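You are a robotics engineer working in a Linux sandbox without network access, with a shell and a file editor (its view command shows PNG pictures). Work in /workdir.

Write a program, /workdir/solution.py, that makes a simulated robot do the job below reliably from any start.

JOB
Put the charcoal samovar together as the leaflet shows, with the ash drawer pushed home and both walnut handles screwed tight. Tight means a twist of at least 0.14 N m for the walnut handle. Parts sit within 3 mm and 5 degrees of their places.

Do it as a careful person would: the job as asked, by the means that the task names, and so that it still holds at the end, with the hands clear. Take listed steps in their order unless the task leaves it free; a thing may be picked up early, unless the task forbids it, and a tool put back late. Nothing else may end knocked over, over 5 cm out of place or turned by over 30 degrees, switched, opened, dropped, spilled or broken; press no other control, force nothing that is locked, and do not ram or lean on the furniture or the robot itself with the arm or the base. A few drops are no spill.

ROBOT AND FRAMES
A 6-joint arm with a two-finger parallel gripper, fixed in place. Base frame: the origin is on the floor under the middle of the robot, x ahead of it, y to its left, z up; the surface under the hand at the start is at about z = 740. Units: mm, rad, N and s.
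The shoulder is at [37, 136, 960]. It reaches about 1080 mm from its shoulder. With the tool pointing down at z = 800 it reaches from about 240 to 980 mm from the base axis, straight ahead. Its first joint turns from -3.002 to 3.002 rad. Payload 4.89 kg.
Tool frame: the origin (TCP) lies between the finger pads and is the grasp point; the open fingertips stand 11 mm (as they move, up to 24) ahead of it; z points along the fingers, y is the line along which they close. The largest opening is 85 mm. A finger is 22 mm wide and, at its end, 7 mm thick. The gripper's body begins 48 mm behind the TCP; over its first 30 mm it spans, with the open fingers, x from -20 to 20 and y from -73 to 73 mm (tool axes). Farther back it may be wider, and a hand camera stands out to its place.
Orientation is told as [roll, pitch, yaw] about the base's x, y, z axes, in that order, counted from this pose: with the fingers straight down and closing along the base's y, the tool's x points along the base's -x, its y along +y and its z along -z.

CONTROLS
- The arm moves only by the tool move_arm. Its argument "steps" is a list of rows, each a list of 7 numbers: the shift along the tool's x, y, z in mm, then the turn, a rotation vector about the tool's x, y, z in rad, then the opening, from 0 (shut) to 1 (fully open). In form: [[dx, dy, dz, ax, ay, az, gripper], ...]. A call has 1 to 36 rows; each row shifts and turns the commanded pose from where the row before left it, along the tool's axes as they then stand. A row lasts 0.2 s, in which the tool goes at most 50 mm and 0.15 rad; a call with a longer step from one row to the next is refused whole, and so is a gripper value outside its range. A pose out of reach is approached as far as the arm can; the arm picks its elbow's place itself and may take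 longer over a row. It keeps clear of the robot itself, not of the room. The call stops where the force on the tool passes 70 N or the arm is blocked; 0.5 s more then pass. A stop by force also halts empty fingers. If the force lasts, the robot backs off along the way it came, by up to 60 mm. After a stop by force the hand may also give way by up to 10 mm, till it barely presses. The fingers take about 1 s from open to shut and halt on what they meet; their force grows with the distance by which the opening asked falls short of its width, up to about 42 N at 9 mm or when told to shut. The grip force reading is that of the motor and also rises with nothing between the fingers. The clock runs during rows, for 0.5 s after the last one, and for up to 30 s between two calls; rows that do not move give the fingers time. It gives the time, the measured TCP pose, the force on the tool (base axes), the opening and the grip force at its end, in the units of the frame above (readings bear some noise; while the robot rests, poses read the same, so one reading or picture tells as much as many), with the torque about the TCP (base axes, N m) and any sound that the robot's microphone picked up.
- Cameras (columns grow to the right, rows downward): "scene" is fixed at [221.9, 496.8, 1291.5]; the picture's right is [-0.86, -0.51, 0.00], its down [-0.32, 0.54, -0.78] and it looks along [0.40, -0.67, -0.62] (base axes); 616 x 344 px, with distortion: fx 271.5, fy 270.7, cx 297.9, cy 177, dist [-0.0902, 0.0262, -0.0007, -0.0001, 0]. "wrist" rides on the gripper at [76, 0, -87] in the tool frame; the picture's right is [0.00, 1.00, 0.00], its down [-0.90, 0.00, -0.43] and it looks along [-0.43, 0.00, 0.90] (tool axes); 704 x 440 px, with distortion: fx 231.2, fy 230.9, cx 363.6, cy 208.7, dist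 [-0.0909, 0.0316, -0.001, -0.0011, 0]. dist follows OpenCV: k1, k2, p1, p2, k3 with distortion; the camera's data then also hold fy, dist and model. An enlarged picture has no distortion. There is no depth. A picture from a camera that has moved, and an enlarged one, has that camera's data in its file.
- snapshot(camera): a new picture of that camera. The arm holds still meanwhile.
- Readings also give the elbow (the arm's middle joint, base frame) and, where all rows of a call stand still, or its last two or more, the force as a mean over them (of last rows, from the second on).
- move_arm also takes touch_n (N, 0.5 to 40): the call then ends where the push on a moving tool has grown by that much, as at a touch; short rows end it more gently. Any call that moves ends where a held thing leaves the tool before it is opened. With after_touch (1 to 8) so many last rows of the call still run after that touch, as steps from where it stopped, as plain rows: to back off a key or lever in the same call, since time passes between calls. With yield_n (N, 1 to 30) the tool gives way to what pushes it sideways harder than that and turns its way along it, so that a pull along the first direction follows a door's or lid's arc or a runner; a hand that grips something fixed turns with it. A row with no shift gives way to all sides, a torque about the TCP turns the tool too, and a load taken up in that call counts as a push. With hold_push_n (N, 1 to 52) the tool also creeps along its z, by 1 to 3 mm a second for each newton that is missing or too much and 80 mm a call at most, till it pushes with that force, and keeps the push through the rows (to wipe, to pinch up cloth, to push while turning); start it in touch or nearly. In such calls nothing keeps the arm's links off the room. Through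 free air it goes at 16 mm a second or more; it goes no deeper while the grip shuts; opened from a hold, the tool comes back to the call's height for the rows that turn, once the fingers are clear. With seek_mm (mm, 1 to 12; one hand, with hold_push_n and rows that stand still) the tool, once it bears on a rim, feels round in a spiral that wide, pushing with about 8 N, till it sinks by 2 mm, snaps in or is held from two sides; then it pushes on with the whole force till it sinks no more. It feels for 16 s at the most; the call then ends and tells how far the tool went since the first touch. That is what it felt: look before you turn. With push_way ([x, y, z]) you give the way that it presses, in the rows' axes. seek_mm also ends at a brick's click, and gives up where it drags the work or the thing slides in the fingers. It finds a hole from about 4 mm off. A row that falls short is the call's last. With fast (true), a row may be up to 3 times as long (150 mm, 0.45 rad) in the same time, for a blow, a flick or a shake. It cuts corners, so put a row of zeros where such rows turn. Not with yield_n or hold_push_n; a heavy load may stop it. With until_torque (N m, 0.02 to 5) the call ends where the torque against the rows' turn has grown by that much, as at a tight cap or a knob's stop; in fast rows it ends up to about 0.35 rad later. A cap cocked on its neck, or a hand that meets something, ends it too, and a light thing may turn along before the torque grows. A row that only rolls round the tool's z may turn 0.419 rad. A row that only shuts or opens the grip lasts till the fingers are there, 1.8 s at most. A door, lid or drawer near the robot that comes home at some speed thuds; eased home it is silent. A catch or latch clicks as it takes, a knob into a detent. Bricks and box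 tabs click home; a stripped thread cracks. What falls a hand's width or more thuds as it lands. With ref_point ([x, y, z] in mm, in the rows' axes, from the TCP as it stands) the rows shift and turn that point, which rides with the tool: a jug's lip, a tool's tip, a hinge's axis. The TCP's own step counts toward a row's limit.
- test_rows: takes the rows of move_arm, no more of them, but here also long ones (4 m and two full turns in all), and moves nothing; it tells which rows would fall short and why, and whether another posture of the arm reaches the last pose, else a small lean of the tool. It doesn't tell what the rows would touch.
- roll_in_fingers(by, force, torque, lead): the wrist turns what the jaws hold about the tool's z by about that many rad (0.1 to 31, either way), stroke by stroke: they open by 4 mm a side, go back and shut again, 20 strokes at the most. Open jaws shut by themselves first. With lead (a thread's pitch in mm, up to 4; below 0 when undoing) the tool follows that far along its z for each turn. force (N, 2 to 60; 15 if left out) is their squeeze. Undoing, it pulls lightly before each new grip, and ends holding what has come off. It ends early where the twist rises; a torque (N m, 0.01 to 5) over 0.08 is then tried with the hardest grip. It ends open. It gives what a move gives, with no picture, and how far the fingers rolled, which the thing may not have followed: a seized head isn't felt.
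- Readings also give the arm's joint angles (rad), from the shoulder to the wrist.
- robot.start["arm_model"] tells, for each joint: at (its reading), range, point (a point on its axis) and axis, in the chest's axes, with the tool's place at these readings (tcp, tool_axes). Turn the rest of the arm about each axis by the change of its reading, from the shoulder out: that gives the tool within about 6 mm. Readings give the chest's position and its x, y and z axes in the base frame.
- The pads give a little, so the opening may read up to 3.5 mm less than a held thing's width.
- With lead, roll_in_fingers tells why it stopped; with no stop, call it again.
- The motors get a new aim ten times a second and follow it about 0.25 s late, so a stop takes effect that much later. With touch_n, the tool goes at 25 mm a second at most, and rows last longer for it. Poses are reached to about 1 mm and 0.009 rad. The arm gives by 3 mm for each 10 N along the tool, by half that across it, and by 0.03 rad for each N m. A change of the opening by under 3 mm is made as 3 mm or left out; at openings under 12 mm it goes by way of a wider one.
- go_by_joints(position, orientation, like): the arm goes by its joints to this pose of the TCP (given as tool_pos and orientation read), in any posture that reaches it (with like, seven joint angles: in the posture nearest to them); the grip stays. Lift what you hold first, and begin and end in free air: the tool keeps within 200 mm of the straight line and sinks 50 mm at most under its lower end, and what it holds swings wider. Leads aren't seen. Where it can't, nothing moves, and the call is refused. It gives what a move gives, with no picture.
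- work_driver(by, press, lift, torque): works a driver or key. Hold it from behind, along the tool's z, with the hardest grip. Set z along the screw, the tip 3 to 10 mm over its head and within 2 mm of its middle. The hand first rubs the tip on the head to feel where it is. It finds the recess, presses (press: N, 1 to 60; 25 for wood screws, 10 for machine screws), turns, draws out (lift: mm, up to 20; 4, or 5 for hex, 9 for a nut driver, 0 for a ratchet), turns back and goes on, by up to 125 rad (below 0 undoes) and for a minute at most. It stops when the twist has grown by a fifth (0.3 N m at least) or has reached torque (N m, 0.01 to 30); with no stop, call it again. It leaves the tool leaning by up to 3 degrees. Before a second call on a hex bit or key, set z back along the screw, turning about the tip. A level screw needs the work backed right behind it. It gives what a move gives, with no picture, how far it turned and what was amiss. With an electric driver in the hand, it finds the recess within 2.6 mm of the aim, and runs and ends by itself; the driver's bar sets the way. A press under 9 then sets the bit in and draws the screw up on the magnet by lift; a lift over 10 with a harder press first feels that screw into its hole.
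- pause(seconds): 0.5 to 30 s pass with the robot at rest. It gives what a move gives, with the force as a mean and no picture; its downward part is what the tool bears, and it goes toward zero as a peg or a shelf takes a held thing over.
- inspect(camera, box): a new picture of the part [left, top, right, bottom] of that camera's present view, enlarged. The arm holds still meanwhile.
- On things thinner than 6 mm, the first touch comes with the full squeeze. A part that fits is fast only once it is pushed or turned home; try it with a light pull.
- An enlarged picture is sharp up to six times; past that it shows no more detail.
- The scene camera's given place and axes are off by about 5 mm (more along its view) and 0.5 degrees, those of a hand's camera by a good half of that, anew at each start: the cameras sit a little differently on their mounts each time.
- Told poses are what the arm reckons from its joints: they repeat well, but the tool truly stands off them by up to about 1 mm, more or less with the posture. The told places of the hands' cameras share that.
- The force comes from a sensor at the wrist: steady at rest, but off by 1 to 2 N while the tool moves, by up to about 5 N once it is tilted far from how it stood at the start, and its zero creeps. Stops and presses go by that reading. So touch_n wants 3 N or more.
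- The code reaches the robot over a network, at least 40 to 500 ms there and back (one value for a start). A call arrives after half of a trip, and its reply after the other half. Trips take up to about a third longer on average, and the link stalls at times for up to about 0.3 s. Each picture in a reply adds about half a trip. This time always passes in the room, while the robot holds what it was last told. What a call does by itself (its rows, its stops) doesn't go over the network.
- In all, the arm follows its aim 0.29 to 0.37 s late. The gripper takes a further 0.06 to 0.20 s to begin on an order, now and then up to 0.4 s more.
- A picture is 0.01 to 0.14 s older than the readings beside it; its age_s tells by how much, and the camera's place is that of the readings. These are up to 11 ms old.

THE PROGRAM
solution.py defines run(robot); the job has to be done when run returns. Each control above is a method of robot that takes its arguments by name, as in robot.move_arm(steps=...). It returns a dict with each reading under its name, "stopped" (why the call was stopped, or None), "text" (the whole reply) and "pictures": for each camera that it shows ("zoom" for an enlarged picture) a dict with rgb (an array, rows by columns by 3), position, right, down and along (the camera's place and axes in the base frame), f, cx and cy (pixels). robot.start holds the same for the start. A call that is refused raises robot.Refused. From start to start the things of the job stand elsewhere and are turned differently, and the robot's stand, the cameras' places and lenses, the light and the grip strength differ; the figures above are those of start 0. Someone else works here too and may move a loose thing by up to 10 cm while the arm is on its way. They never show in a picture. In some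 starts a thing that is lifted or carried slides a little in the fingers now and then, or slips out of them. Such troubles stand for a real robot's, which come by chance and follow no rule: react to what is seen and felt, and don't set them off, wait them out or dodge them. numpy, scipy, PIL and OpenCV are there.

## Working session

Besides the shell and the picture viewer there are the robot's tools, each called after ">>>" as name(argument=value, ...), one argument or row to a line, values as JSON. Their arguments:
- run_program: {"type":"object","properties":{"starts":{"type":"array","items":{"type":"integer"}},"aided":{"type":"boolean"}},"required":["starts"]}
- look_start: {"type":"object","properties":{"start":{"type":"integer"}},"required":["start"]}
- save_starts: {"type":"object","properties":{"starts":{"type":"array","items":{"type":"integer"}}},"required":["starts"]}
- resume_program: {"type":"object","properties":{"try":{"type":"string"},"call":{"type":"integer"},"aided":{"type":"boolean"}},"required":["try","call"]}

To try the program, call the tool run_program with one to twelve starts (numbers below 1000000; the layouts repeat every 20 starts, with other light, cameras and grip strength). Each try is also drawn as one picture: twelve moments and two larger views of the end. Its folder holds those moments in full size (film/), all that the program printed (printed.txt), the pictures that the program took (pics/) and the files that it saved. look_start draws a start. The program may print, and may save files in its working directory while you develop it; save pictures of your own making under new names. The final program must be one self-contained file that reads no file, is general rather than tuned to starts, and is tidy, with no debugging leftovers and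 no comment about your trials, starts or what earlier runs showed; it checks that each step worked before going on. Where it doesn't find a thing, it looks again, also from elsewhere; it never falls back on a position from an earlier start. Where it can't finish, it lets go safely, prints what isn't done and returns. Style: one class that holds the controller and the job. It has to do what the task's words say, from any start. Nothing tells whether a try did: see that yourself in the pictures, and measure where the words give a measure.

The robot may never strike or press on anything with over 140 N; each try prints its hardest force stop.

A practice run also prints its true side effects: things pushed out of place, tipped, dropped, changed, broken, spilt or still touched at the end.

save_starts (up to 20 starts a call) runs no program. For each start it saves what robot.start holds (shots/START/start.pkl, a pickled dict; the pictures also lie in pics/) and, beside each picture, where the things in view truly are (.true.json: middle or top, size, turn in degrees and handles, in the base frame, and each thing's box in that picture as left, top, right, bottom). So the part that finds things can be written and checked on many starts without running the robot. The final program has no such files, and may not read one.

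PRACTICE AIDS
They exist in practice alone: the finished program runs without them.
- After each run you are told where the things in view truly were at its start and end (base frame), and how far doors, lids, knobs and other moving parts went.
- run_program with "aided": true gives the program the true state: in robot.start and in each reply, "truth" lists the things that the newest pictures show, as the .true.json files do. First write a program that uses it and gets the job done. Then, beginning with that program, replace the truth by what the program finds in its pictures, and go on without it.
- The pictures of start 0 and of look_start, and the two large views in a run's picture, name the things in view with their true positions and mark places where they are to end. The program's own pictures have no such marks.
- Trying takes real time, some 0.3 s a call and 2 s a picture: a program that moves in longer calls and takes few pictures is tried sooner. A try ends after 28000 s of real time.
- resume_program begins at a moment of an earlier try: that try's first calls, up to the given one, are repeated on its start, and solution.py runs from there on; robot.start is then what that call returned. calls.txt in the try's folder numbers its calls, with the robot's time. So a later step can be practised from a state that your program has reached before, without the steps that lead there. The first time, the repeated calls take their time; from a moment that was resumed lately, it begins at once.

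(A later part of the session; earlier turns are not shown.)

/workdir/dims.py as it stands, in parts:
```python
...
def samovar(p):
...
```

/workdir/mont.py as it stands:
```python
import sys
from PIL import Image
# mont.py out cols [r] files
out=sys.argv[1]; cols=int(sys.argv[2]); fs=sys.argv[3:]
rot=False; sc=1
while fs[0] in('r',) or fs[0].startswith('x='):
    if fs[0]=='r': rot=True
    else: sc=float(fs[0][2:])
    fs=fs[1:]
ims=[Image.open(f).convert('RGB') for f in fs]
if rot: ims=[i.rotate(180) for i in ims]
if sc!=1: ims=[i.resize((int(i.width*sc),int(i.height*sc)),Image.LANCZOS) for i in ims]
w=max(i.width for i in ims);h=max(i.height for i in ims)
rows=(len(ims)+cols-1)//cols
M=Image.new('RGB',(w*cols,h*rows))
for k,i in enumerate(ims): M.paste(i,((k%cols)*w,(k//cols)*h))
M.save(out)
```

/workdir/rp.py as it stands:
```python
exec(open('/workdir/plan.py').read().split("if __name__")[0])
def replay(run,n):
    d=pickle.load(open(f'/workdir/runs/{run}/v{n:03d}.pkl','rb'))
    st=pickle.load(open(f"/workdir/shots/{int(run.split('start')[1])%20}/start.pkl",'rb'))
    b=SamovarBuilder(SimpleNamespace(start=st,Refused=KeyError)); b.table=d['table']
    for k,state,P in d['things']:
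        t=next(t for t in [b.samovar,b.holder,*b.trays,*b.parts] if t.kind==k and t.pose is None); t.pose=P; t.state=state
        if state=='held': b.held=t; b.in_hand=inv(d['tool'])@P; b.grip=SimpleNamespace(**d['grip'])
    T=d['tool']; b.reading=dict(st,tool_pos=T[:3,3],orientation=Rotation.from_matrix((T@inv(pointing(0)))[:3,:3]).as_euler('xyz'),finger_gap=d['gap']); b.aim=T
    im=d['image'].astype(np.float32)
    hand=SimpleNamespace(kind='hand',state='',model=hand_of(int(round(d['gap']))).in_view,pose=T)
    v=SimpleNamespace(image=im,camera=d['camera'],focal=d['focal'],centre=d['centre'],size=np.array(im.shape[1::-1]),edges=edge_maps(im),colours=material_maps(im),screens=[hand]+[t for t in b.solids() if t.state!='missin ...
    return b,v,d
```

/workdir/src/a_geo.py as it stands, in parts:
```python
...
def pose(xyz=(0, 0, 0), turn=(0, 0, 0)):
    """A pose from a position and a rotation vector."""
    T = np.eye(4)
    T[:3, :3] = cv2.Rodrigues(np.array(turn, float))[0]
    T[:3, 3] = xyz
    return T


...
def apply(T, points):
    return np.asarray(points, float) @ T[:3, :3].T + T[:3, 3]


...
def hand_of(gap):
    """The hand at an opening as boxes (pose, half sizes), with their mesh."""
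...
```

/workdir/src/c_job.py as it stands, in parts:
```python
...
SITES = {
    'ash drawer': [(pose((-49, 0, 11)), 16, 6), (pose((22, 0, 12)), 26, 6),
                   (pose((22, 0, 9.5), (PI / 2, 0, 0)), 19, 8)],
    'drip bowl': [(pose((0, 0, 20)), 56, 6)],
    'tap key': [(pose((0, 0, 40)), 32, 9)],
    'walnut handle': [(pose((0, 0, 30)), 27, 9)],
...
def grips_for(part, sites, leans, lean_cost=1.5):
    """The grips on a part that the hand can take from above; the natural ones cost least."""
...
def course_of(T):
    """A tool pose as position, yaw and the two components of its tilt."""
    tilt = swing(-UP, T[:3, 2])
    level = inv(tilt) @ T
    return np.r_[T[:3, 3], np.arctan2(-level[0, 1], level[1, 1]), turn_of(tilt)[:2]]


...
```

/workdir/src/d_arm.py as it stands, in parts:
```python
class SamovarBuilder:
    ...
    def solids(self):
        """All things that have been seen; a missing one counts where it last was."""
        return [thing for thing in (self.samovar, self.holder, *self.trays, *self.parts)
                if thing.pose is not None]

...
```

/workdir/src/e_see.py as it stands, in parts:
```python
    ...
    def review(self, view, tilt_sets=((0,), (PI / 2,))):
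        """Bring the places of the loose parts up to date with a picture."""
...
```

```bash
cd /workdir; sed -n '/#156 /,/#180 /p' runs/013_start12/printed.txt | cut -c1-330; python mont.py m.png 2 runs/013_start12/o0{31,32,38,39,40,54}.jpg
```

```text
   #156 t820 move_arm n13  [606.0, 261.9, 998.1] [0.0, -0.005, 0.0] F[-0.1, 0.0, 0.8] gap 85.3   
   #157 picture 44 f=386
      cpu 3.5 | tray:l s0.51 e0.67 c0.83 d[-3.1, 1.4, 3.6] t0/0 | e pipe:l s1.00 e0.55 c0.31 d[-63.3, 707.4, 2.7] t22/0 | nk lid:l s0.80 e0.81 c0.58 d[-0.4, 0.2, -0.2] t0/0 | teapot:l s0.33 e0.73 c0.85 d[0.7, 0.6, -0.3] t0/0 | ot lid:l s1.00 e0.81 c0.74 d[0.9, 0.6, -0.3] t0/0
   #158 t826 move_arm n7  [534.2, 228.1, 995.1] [0.002, -0.007, 0.0] F[0.5, 0.8, 0.5] gap 85.3   
   #159 t828 move_arm n2 {'touch_n': 8} [534.3, 228.4, 993.1] [0.0, -0.005, 0.0] F[0.2, 0.7, 0.5] gap 85.3   
   #160 picture 45 f=481
      cpu 1.2 | tray:l s0.61 e0.64 c0.83 d[-3.1, 1.4, 3.6] t0/0 | nk lid:l s1.00 e0.76 c0.71 d[-0.6, 0.1, -0.2] t0/0 | teapot:l s0.92 e0.68 c0.83 d[0.4, -0.0, -0.3] t0/0 | ot lid:l s1.00 e0.82 c0.72 d[0.7, 0.6, -0.3] t0/0
   #161 t835 move_arm n21  [417.7, -258.8, 998.5] [0.002, -0.007, 0.0] F[-0.2, -0.3, 0.9] gap 85.3   
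   #162 picture 46 f=386
      cpu 5.2 | holder:l s1.00 e0.80 c0.57  | tray:l s0.89 e0.80 c0.70 d[-2.1, 0.7, -1.5] t0/0 | p bowl:s s0.30 e0.72 c1.00 d[1.0, 0.5, -0.8] t0/0 |  crown:l s0.38 e0.73 c0.48 d[-0.4, 0.4, -0.4] t0/0 | ot lid:l s0.51 e0.83 c0.66 d[0.7, 0.6, -0.3] t0/0
   #163 t848 move_arm n30  [413.7, 521.3, 997.3] [0.0, -0.005, 0.0] F[-0.4, 0.0, 0.3] gap 85.3   
   #164 picture 47 f=387
      cpu 5.5 | tray:l s0.16 e0.51 c0.58 d[-3.1, 1.4, 3.6] t0/0 | nk lid:l s0.74 e0.86 c0.51 d[1.3, 0.1, -0.3] t0/0
   #165 t861 move_arm n31  [606.9, -258.2, 999.1] [0.002, -0.005, 0.0] F[0.4, 0.9, 0.7] gap 85.3   
   #166 picture 48 f=386
      cpu 2.9 | amovar:l s0.46 e0.69 c0.77 d[1.1, 0.9, 1.2] t0/0 | holder:l s1.00 e0.81 c0.59  | tray:l s0.74 e0.64 c0.80 d[-2.1, 0.7, -1.5] t0/0 | drawer:s s0.32 e0.51 c0.78 d[0.7, -0.5, 0.3] t0/0 | p bowl:s s0.94 e0.65 c0.85 d[1.0, 0.5, -0.8] t0/0 | ap key:s s0.86 e0.52 c0.82 d[0.0, -0.2, -0.4] t0/0 | handle:s s0.09 e0.68 c0.7
   #167 t868 move_arm n15  [795.3, 2.4, 999.8] [-0.002, -0.004, 0.009] F[-0.1, 0.3, 0.6] gap 85.3   
   #168 picture 49 f=388
      cpu 0.2 | amovar:l s0.65 e0.81 c0.61 d[1.1, 0.9, 1.2] t0/0 | handle:s s1.00 e0.61 c0.48 d[0.0, 1.1, -0.3] t0/0
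   #169 t873 move_arm n13  [794.1, 262.5, 999.3] [-0.004, -0.004, 0.009] F[0.6, 0.0, 1.1] gap 85.3   
   #170 picture 50 f=389
      cpu 0.1 | 
   #171 t877 move_arm n15  [608.1, 520.7, 999.0] [0.004, 0.002, -0.001] F[0.2, 0.2, 1.0] gap 85.3   
   #172 picture 51 f=387
      cpu 0.2 | nk lid:l s0.31 e0.81 c0.91 d[1.3, 0.1, -0.3] t0/0
   #173 t885 move_arm n31  [794.0, -260.2, 996.1] [0.004, 0.004, -0.001] F[-0.2, 0.9, 0.9] gap 85.3   
   #174 picture 52 f=388
      cpu 0.2 | amovar:l s0.44 e0.75 c0.54 d[1.1, 0.9, 1.2] t0/0 | drawer:s s0.26 e0.63 c0.64 d[0.7, -0.5, 0.3] t0/0 | handle:s s1.00 e0.51 c0.39 d[0.8, 1.3, -0.2] t0/0
   #175 t893 move_arm n30  [732.1, 520.1, 995.3] [0.004, -0.246, -0.006] F[0.4, 0.0, 0.5] gap 85.3   
   #176 picture 53 f=389
      cpu 0.2 | 
   #177 t902 move_arm n36  [438.5, -433.1, 996.5] [0.009, -0.017, -0.002] F[0.4, 0.1, 0.8] gap 85.3   
   #178 t904 move_arm n4  [411.9, -519.5, 996.2] [0.0, -0.002, -0.002] F[0.4, 0.9, 0.9] gap 85.3   
Looking for the fire pipe: the arm fell short.
   #179 t907 move_arm n11  [607.6, -520.6, 996.9] [0.0, 0.003, -0.001] F[-0.3, 0.7, 0.8] gap 85.3   
   #180 picture 54 f=385
```

View /workdir/m.png

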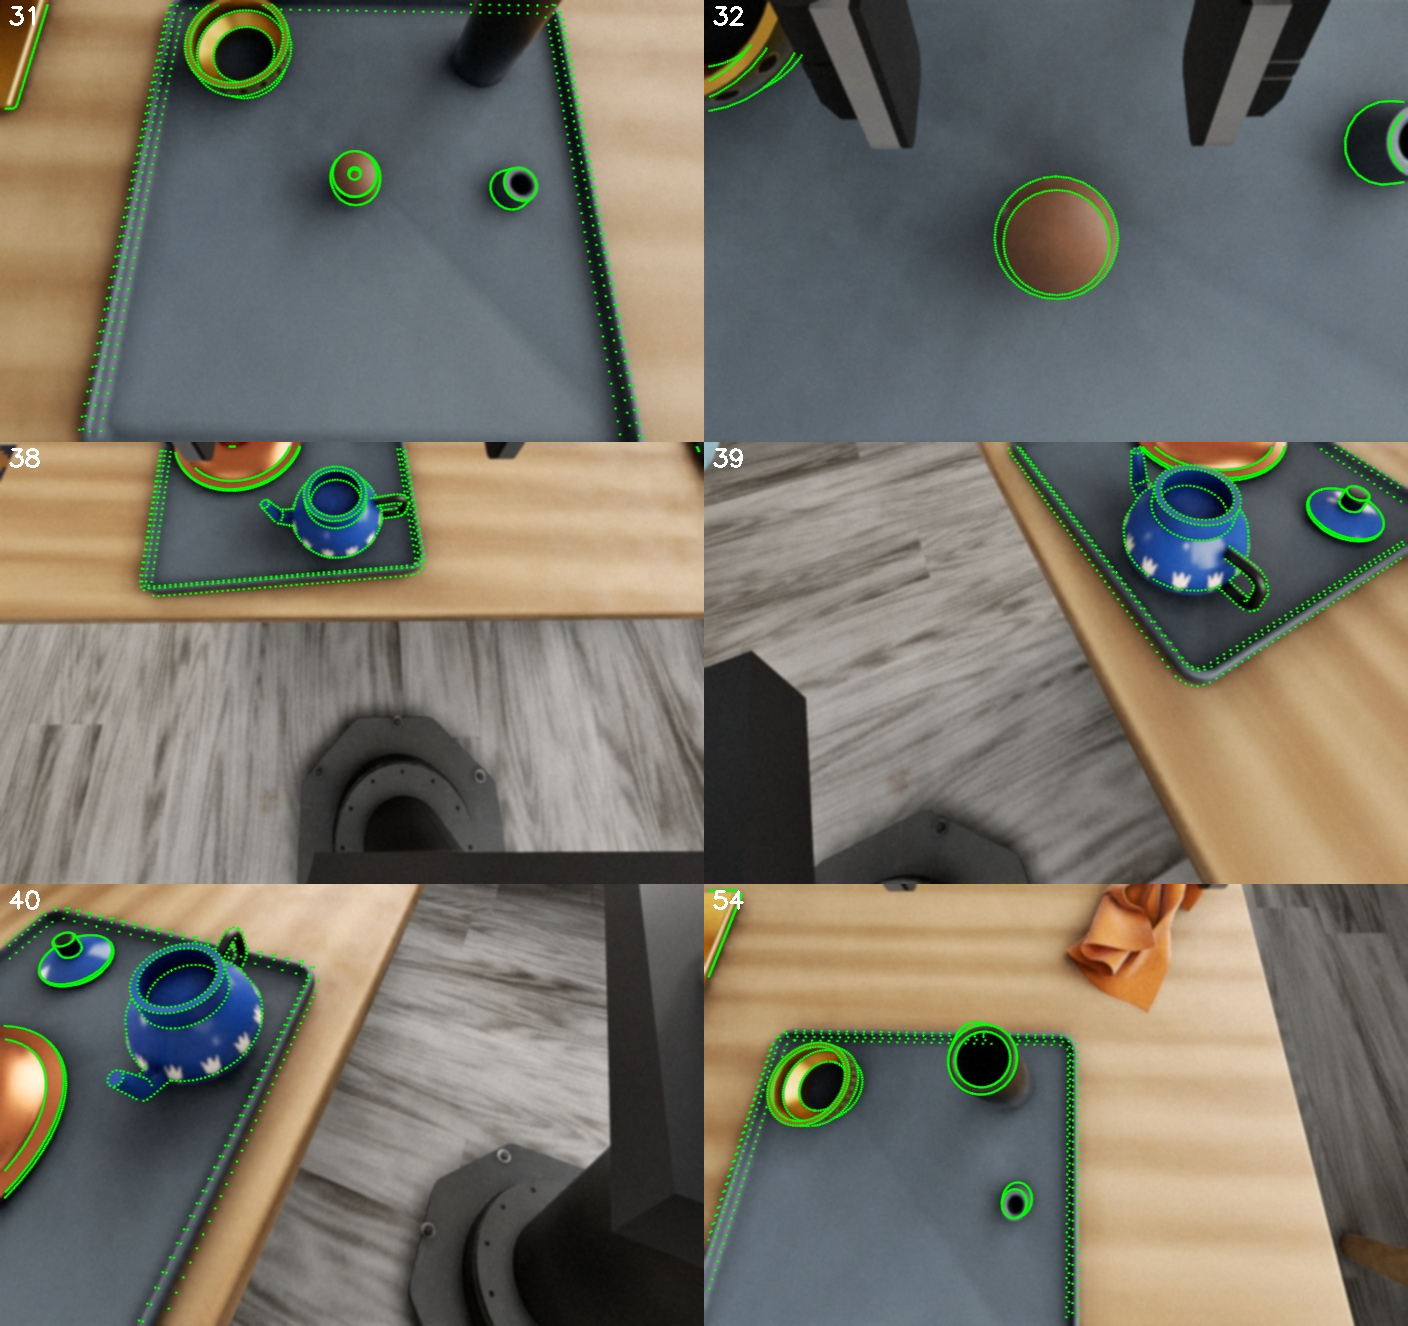

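```bash
cd /workdir; grep -A1 -E "picture (8|9|14|21|25|27|28) " runs/013_start12/printed.txt | cut -c1-700; python mont.py m.png 2 runs/013_start12/o0{08,09,21,27}.jpg
```

```text
   #19 picture 8 f=380
      cpu 9.6 | amovar:l s0.44 e0.72 c0.87 d[-0.2, 0.8, 1.2] t0/0 | tray:l s0.95 e0.74 c0.72 d[-2.1, 0.7, -1.5] t0/0 | drawer:l s1.00 e0.75 c0.58 d[0.2, -0.6, -0.5] t0/0 | ap key:l s1.00 e0.73 c0.70 d[0.7, -0.2, -0.7] t0/0 | handle:l s1.00 e0.62 c0.32 d[-0.7, -0.3, -0.3] t0/0 |  crown:l s1.00 e0.82 c0.74 d[-1.0, 0.5, -0.3] t0/0
--
   #22 picture 9 f=486
PICK ash drawer [410.3, -400.1, 743.7] tilt 0.00 cost 0.84 open 48 [ 1.55  0.   -0.  ] -> [-0.  0.  0.]
--
   #47 picture 14 f=1048
      in hand shift [-1.1, 0.8, -1.4] turn [ 0.008 -0.012 -0.012]
--
   #76 picture 21 f=480
PICK tap key [488.4, -488.6, 743.7] tilt 0.00 cost 0.01 open 54 [-0.03 -0.   -0.16] -> [ 0.   -0.   -0.16]
--
   #93 picture 25 f=482
      cpu 0.9 | holder:l s1.00 e0.77 c0.51  | tray:l s0.80 e0.60 c0.87 d[-2.1, 0.7, -1.5] t0/0 | handle:l s1.00 e0.62 c0.46 d[-0.3, -0.1, -0.3] t0/0 | handle:l s1.00 e0.66 c0.20 d[0.4, -0.2, -0.3] t0/0 |  crown:l s0.96 e0.85 c0.74 d[-0.5, 0.5, -0.4] t0/0
--
   #98 picture 27 f=787
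      cpu 0.9 | tray:l s0.31 e0.47 c0.56 d[-2.1, 0.7, -1.5] t0/0 | handle:l s1.00 e0.71 c0.48 d[0.4, 0.6, -0.3] t0/0 |  crown:l s0.14 e0.32 c0.56 d[-0.2, 0.8, -0.4] t0/0
--
   #104 picture 28 f=652
      in hand shift [-0.1, 0.5, 0.1] turn [0.002 0.003 0.   ]
```

View /workdir/m.png

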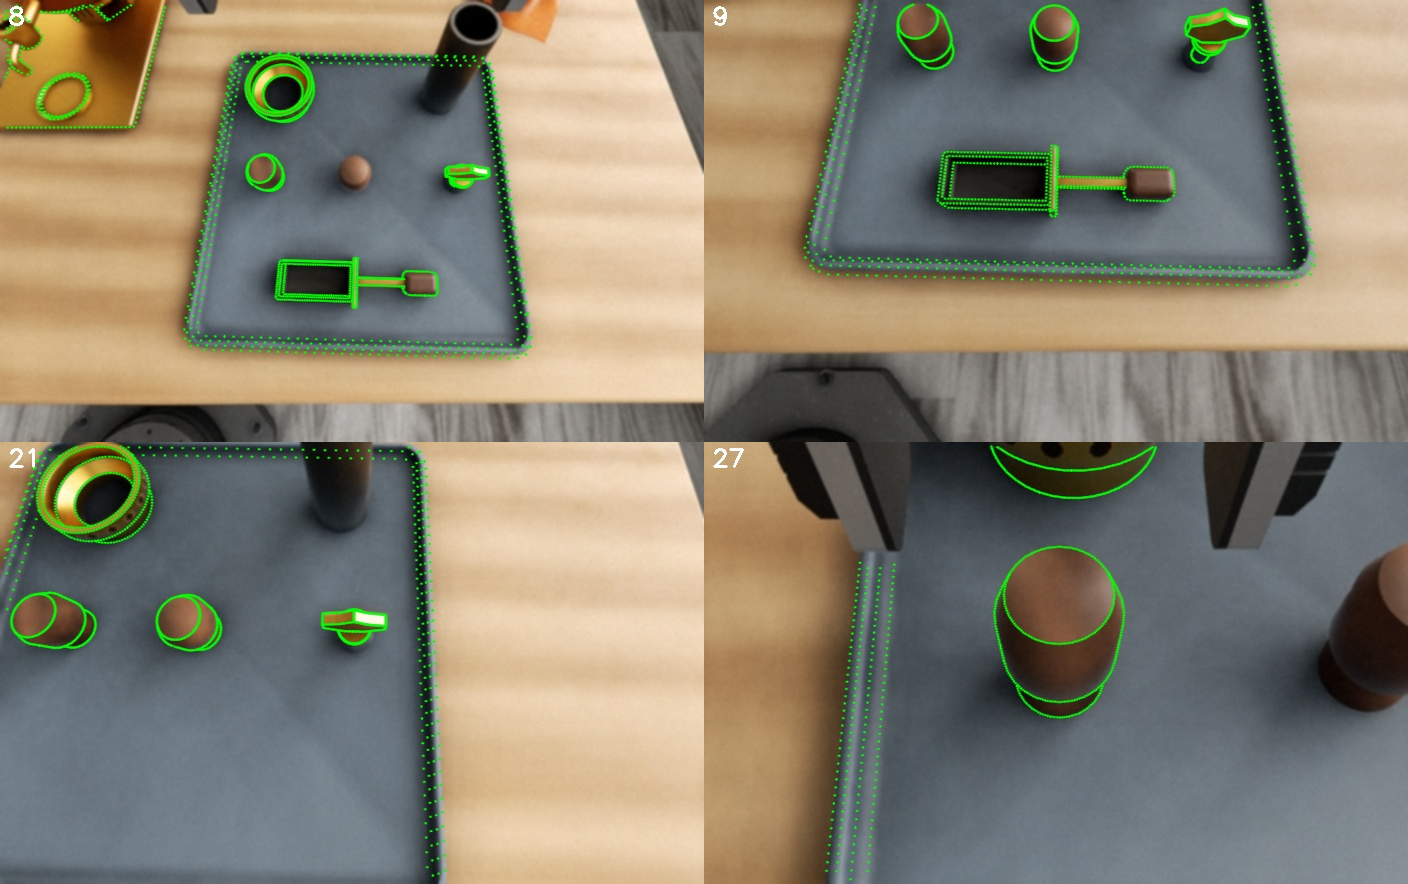

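```bash
cd /workdir; ls runs/013_start12 | grep -vE "^[ov][0-9]"; sed -n '55,58p;177,179p' runs/013_start12/calls.txt | cut -c1-400; cat > q.py <<'E'
exec(open('/workdir/rp.py').read())
b,v,d=replay('013_start1',8)
step=b.steps[0]; part=b.parts[0]; b.review(v)
gs=sorted(grips_for(part,SITES[part.kind][:1],step.leans),key=lambda g:g.cost); print(len(gs))
seat=b.samovar.pose@step.seat
def worst(gap,T):
    out=[]
    for t in b.solids():
        if t is part: continue
        pts=apply(t.pose,t.model.cloud); pts=pts[pts[:,2]>b.table+5]
        hand=hand_of(gap); into=hand.into_boxes@inv(T)
        o=np.abs(pts@into[:,:3,:3].transpose(0,2,1)+into[:,None,:3,3])-hand.halves[:,None]
        D=norm(o.clip(0),axis=2)+o.max(2).clip(max=0); i,j=np.unravel_index(D.argmin(),D.shape)
        out.append((round(D.min(),1),t.kind,int(i),apply(inv(t.pose),pts[j]).round().tolist()))
    return sorted(out)[:2]
for g in gs[::2]:
    print(round(g.cost,2),g.opening,course_of(part.pose@g.tool)[3:].round(2),worst(g.opening,part.pose@g.tool),worst(g.opening,seat@g.tool))
E
python q.py
```

```text
calls.txt
film
film.png
pics
printed.txt
solution.py
55 185.1 s inspect
56 190.9 s move_arm
57 193.1 s move_arm
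58 193.5 s inspect
177 902.1 s move_arm
178 903.9 s move_arm
179 907.1 s move_arm
24
0.47 38 [ 1.57  0.47 -0.  ] [(np.float64(-1.0), 'tray', 6, [-54.0, -55.0, 4.0]), (np.float64(21.0), 'tap key', 10, [2.0, 4.0, 52.0])] [(np.float64(3.2), 'samovar', 0, [-87.0, -52.0, 12.0]), (np.float64(42.2), 'pierced crown', 18, [-11.0, 28.0, 34.0])]
0.56 29 [ 1.57  0.47 -0.  ] [(np.float64(-1.7), 'tray', 0, [-97.0, -54.0, 4.0]), (np.float64(23.0), 'tap key', 10, [2.0, 4.0, 52.0])] [(np.float64(2.6), 'samovar', 0, [-83.0, -57.0, 12.0]), (np.float64(42.2), 'pierced crown', 18, [-11.0, 28.0, 34.0])]
0.7 38 [ 1.57  0.31 -0.  ] [(np.float64(-0.3), 'tray', 6, [-54.0, -56.0, 4.0]), (np.float64(23.5), 'tap key', 10, [3.0, -7.0, 48.0])] [(np.float64(-4.9), 'samovar', 13, [-49.0, -48.0, 145.0]), (np.float64(58.0), 'pierced crown', 18, [-9.0, 28.0, 34.0])]
0.71 38 [ 1.57  0.63 -0.  ] [(np.float64(-1.8), 'tray', 6, [-56.0, -52.0, 4.0]), (np.float64(19.7), 'tap key', 10, [2.0, 4.0, 52.0])] [(np.float64(2.7), 'samovar', 0, [-85.0, -49.0, 12.0]), (np.float64(29.1), 'tray', 18, [54.0, 126.0, 14.0])]
0.79 29 [ 1.57  0.31 -0.  ] [(np.float64(-0.8), 'tray', 0, [-97.0, -54.0, 4.0]), (np.float64(26.2), 'tap key', 10, [1.0, -2.0, 53.0])] [(np.float64(-4.9), 'samovar', 13, [-49.0, -48.0, 145.0]), (np.float64(58.0), 'pierced crown', 18, [-9.0, 28.0, 34.0])]
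0.8 29 [ 1.57  0.63 -0.  ] [(np.float64(-2.6), 'tray', 0, [-95.0, -53.0, 4.0]), (np.float64(21.6), 'tap key', 10, [2.0, 4.0, 52.0])] [(np.float64(1.9), 'samovar', 0, [-79.0, -54.0, 12.0]), (np.float64(29.1), 'tray', 18, [54.0, 126.0, 14.0])]
0.85 38 [ 1.57  0.47 -0.  ] [(np.float64(0.3), 'tray', 0, [-104.0, -56.0, 4.0]), (np.float64(21.7), 'tap key', 10, [2.0, 4.0, 52.0])] [(np.float64(5.3), 'samovar', 0, [-87.0, -52.0, 12.0]), (np.float64(43.4), 'pierced crown', 18, [-11.0, 28.0, 34.0])]
0.94 29 [ 1.57  0.47 -0.  ] [(np.float64(-0.2), 'tray', 6, [-63.0, -55.0, 4.0]), (np.float64(23.9), 'tap key', 10, [2.0, 4.0, 52.0])] [(np.float64(4.5), 'samovar', 0, [-83.0, -57.0, 12.0]), (np.float64(43.4), 'pierced crown', 18, [-11.0, 28.0, 34.0])]
1.08 38 [ 1.57  0.31 -0.  ] [(np.float64(1.8), 'tray', 6, [-58.0, -57.0, 4.0]), (np.float64(24.3), 'tap key', 10, [3.0, -7.0, 48.0])] [(np.float64(-4.8), 'samovar', 13, [-49.0, -48.0, 145.0]), (np.float64(59.7), 'pierced crown', 18, [-9.0, 28.0, 34.0])]
1.08 38 [ 1.57  0.63 -0.  ] [(np.float64(-0.7), 'tray', 6, [-54.0, -55.0, 4.0]), (np.float64(20.4), 'tap key', 10, [2.0, 4.0, 52.0])] [(np.float64(4.1), 'samovar', 0, [-87.0, -52.0, 12.0]), (np.float64(30.9), 'tray', 18, [47.0, 126.0, 14.0])]
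1.17 29 [ 1.57  0.31 -0.  ] [(np.float64(0.9), 'tray', 6, [-58.0, -57.0, 4.0]), (np.float64(27.1), 'tap key', 10, [1.0, -2.0, 53.0])] [(np.float64(-4.8), 'samovar', 13, [-49.0, -48.0, 145.0]), (np.float64(59.7), 'pierced crown', 18, [-9.0, 28.0, 34.0])]
1.17 29 [ 1.57  0.63 -0.  ] [(np.float64(-1.3), 'tray', 0, [-98.0, -54.0, 4.0]), (np.float64(22.5), 'tap key', 10, [2.0, 4.0, 52.0])] [(np.float64(3.5), 'samovar', 0, [-83.0, -57.0, 12.0]), (np.float64(30.9), 'tray', 18, [47.0, 126.0, 14.0])]
```

```bash
cd /workdir; python mont.py m.png 3 x=0.8 runs/013_start2/o0{16,21,26,30,34,41,45,49,53}.jpg; grep -A4 -E "picture (16|21|26|30|34|41|45|49|53) " runs/013_start2/printed.txt | grep -oE "picture [0-9]+|[a-z ]*:h [^|]*|amovar:l [^|]*"
```

```text
picture 16
 drawer:h s0.82 e0.65 c0.79 d[0.2, 3.1, -2.5] t2/2
picture 21
amovar:l s0.16 e0.81 c0.60 d[-0.1, 1.1, -0.0] t0/0 
 p bowl:h s1.00 e0.73 c0.80 d[1.3, 1.3, -1.8] t1/0
picture 26
amovar:l s0.27 e0.73 c0.95 d[-0.6, 1.0, -0.8] t0/0 
 ap key:h s1.00 e0.77 c0.86 d[-0.0, 0.4, -3.0] t1/1
picture 30
amovar:l s0.25 e0.75 c0.92 d[-1.6, 1.1, -0.8] t0/0 
 handle:h s1.00 e0.66 c0.41 d[-1.3, 0.3, -2.8] t0/0
picture 34
 handle:h s0.98 e0.63 c0.27 d[-0.2, 0.6, -1.8] t1/0 
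picture 41
amovar:l s0.54 e0.82 c0.46 d[-1.7, 0.8, -0.7] t0/0 
 e pipe:h s1.00 e0.65 c0.65 d[-0.9, 0.3, -2.4] t0/0
picture 45
 nk lid:h s0.91 e0.71 c0.57 d[-1.5, 0.1, -2.0] t0/0
picture 49
  crown:h s1.00 e0.71 c0.73 d[-0.9, 1.0, -1.6] t0/0
picture 53
 teapot:h s0.97 e0.70 c0.71 d[-0.3, -0.0, -2.0] t1/1
```

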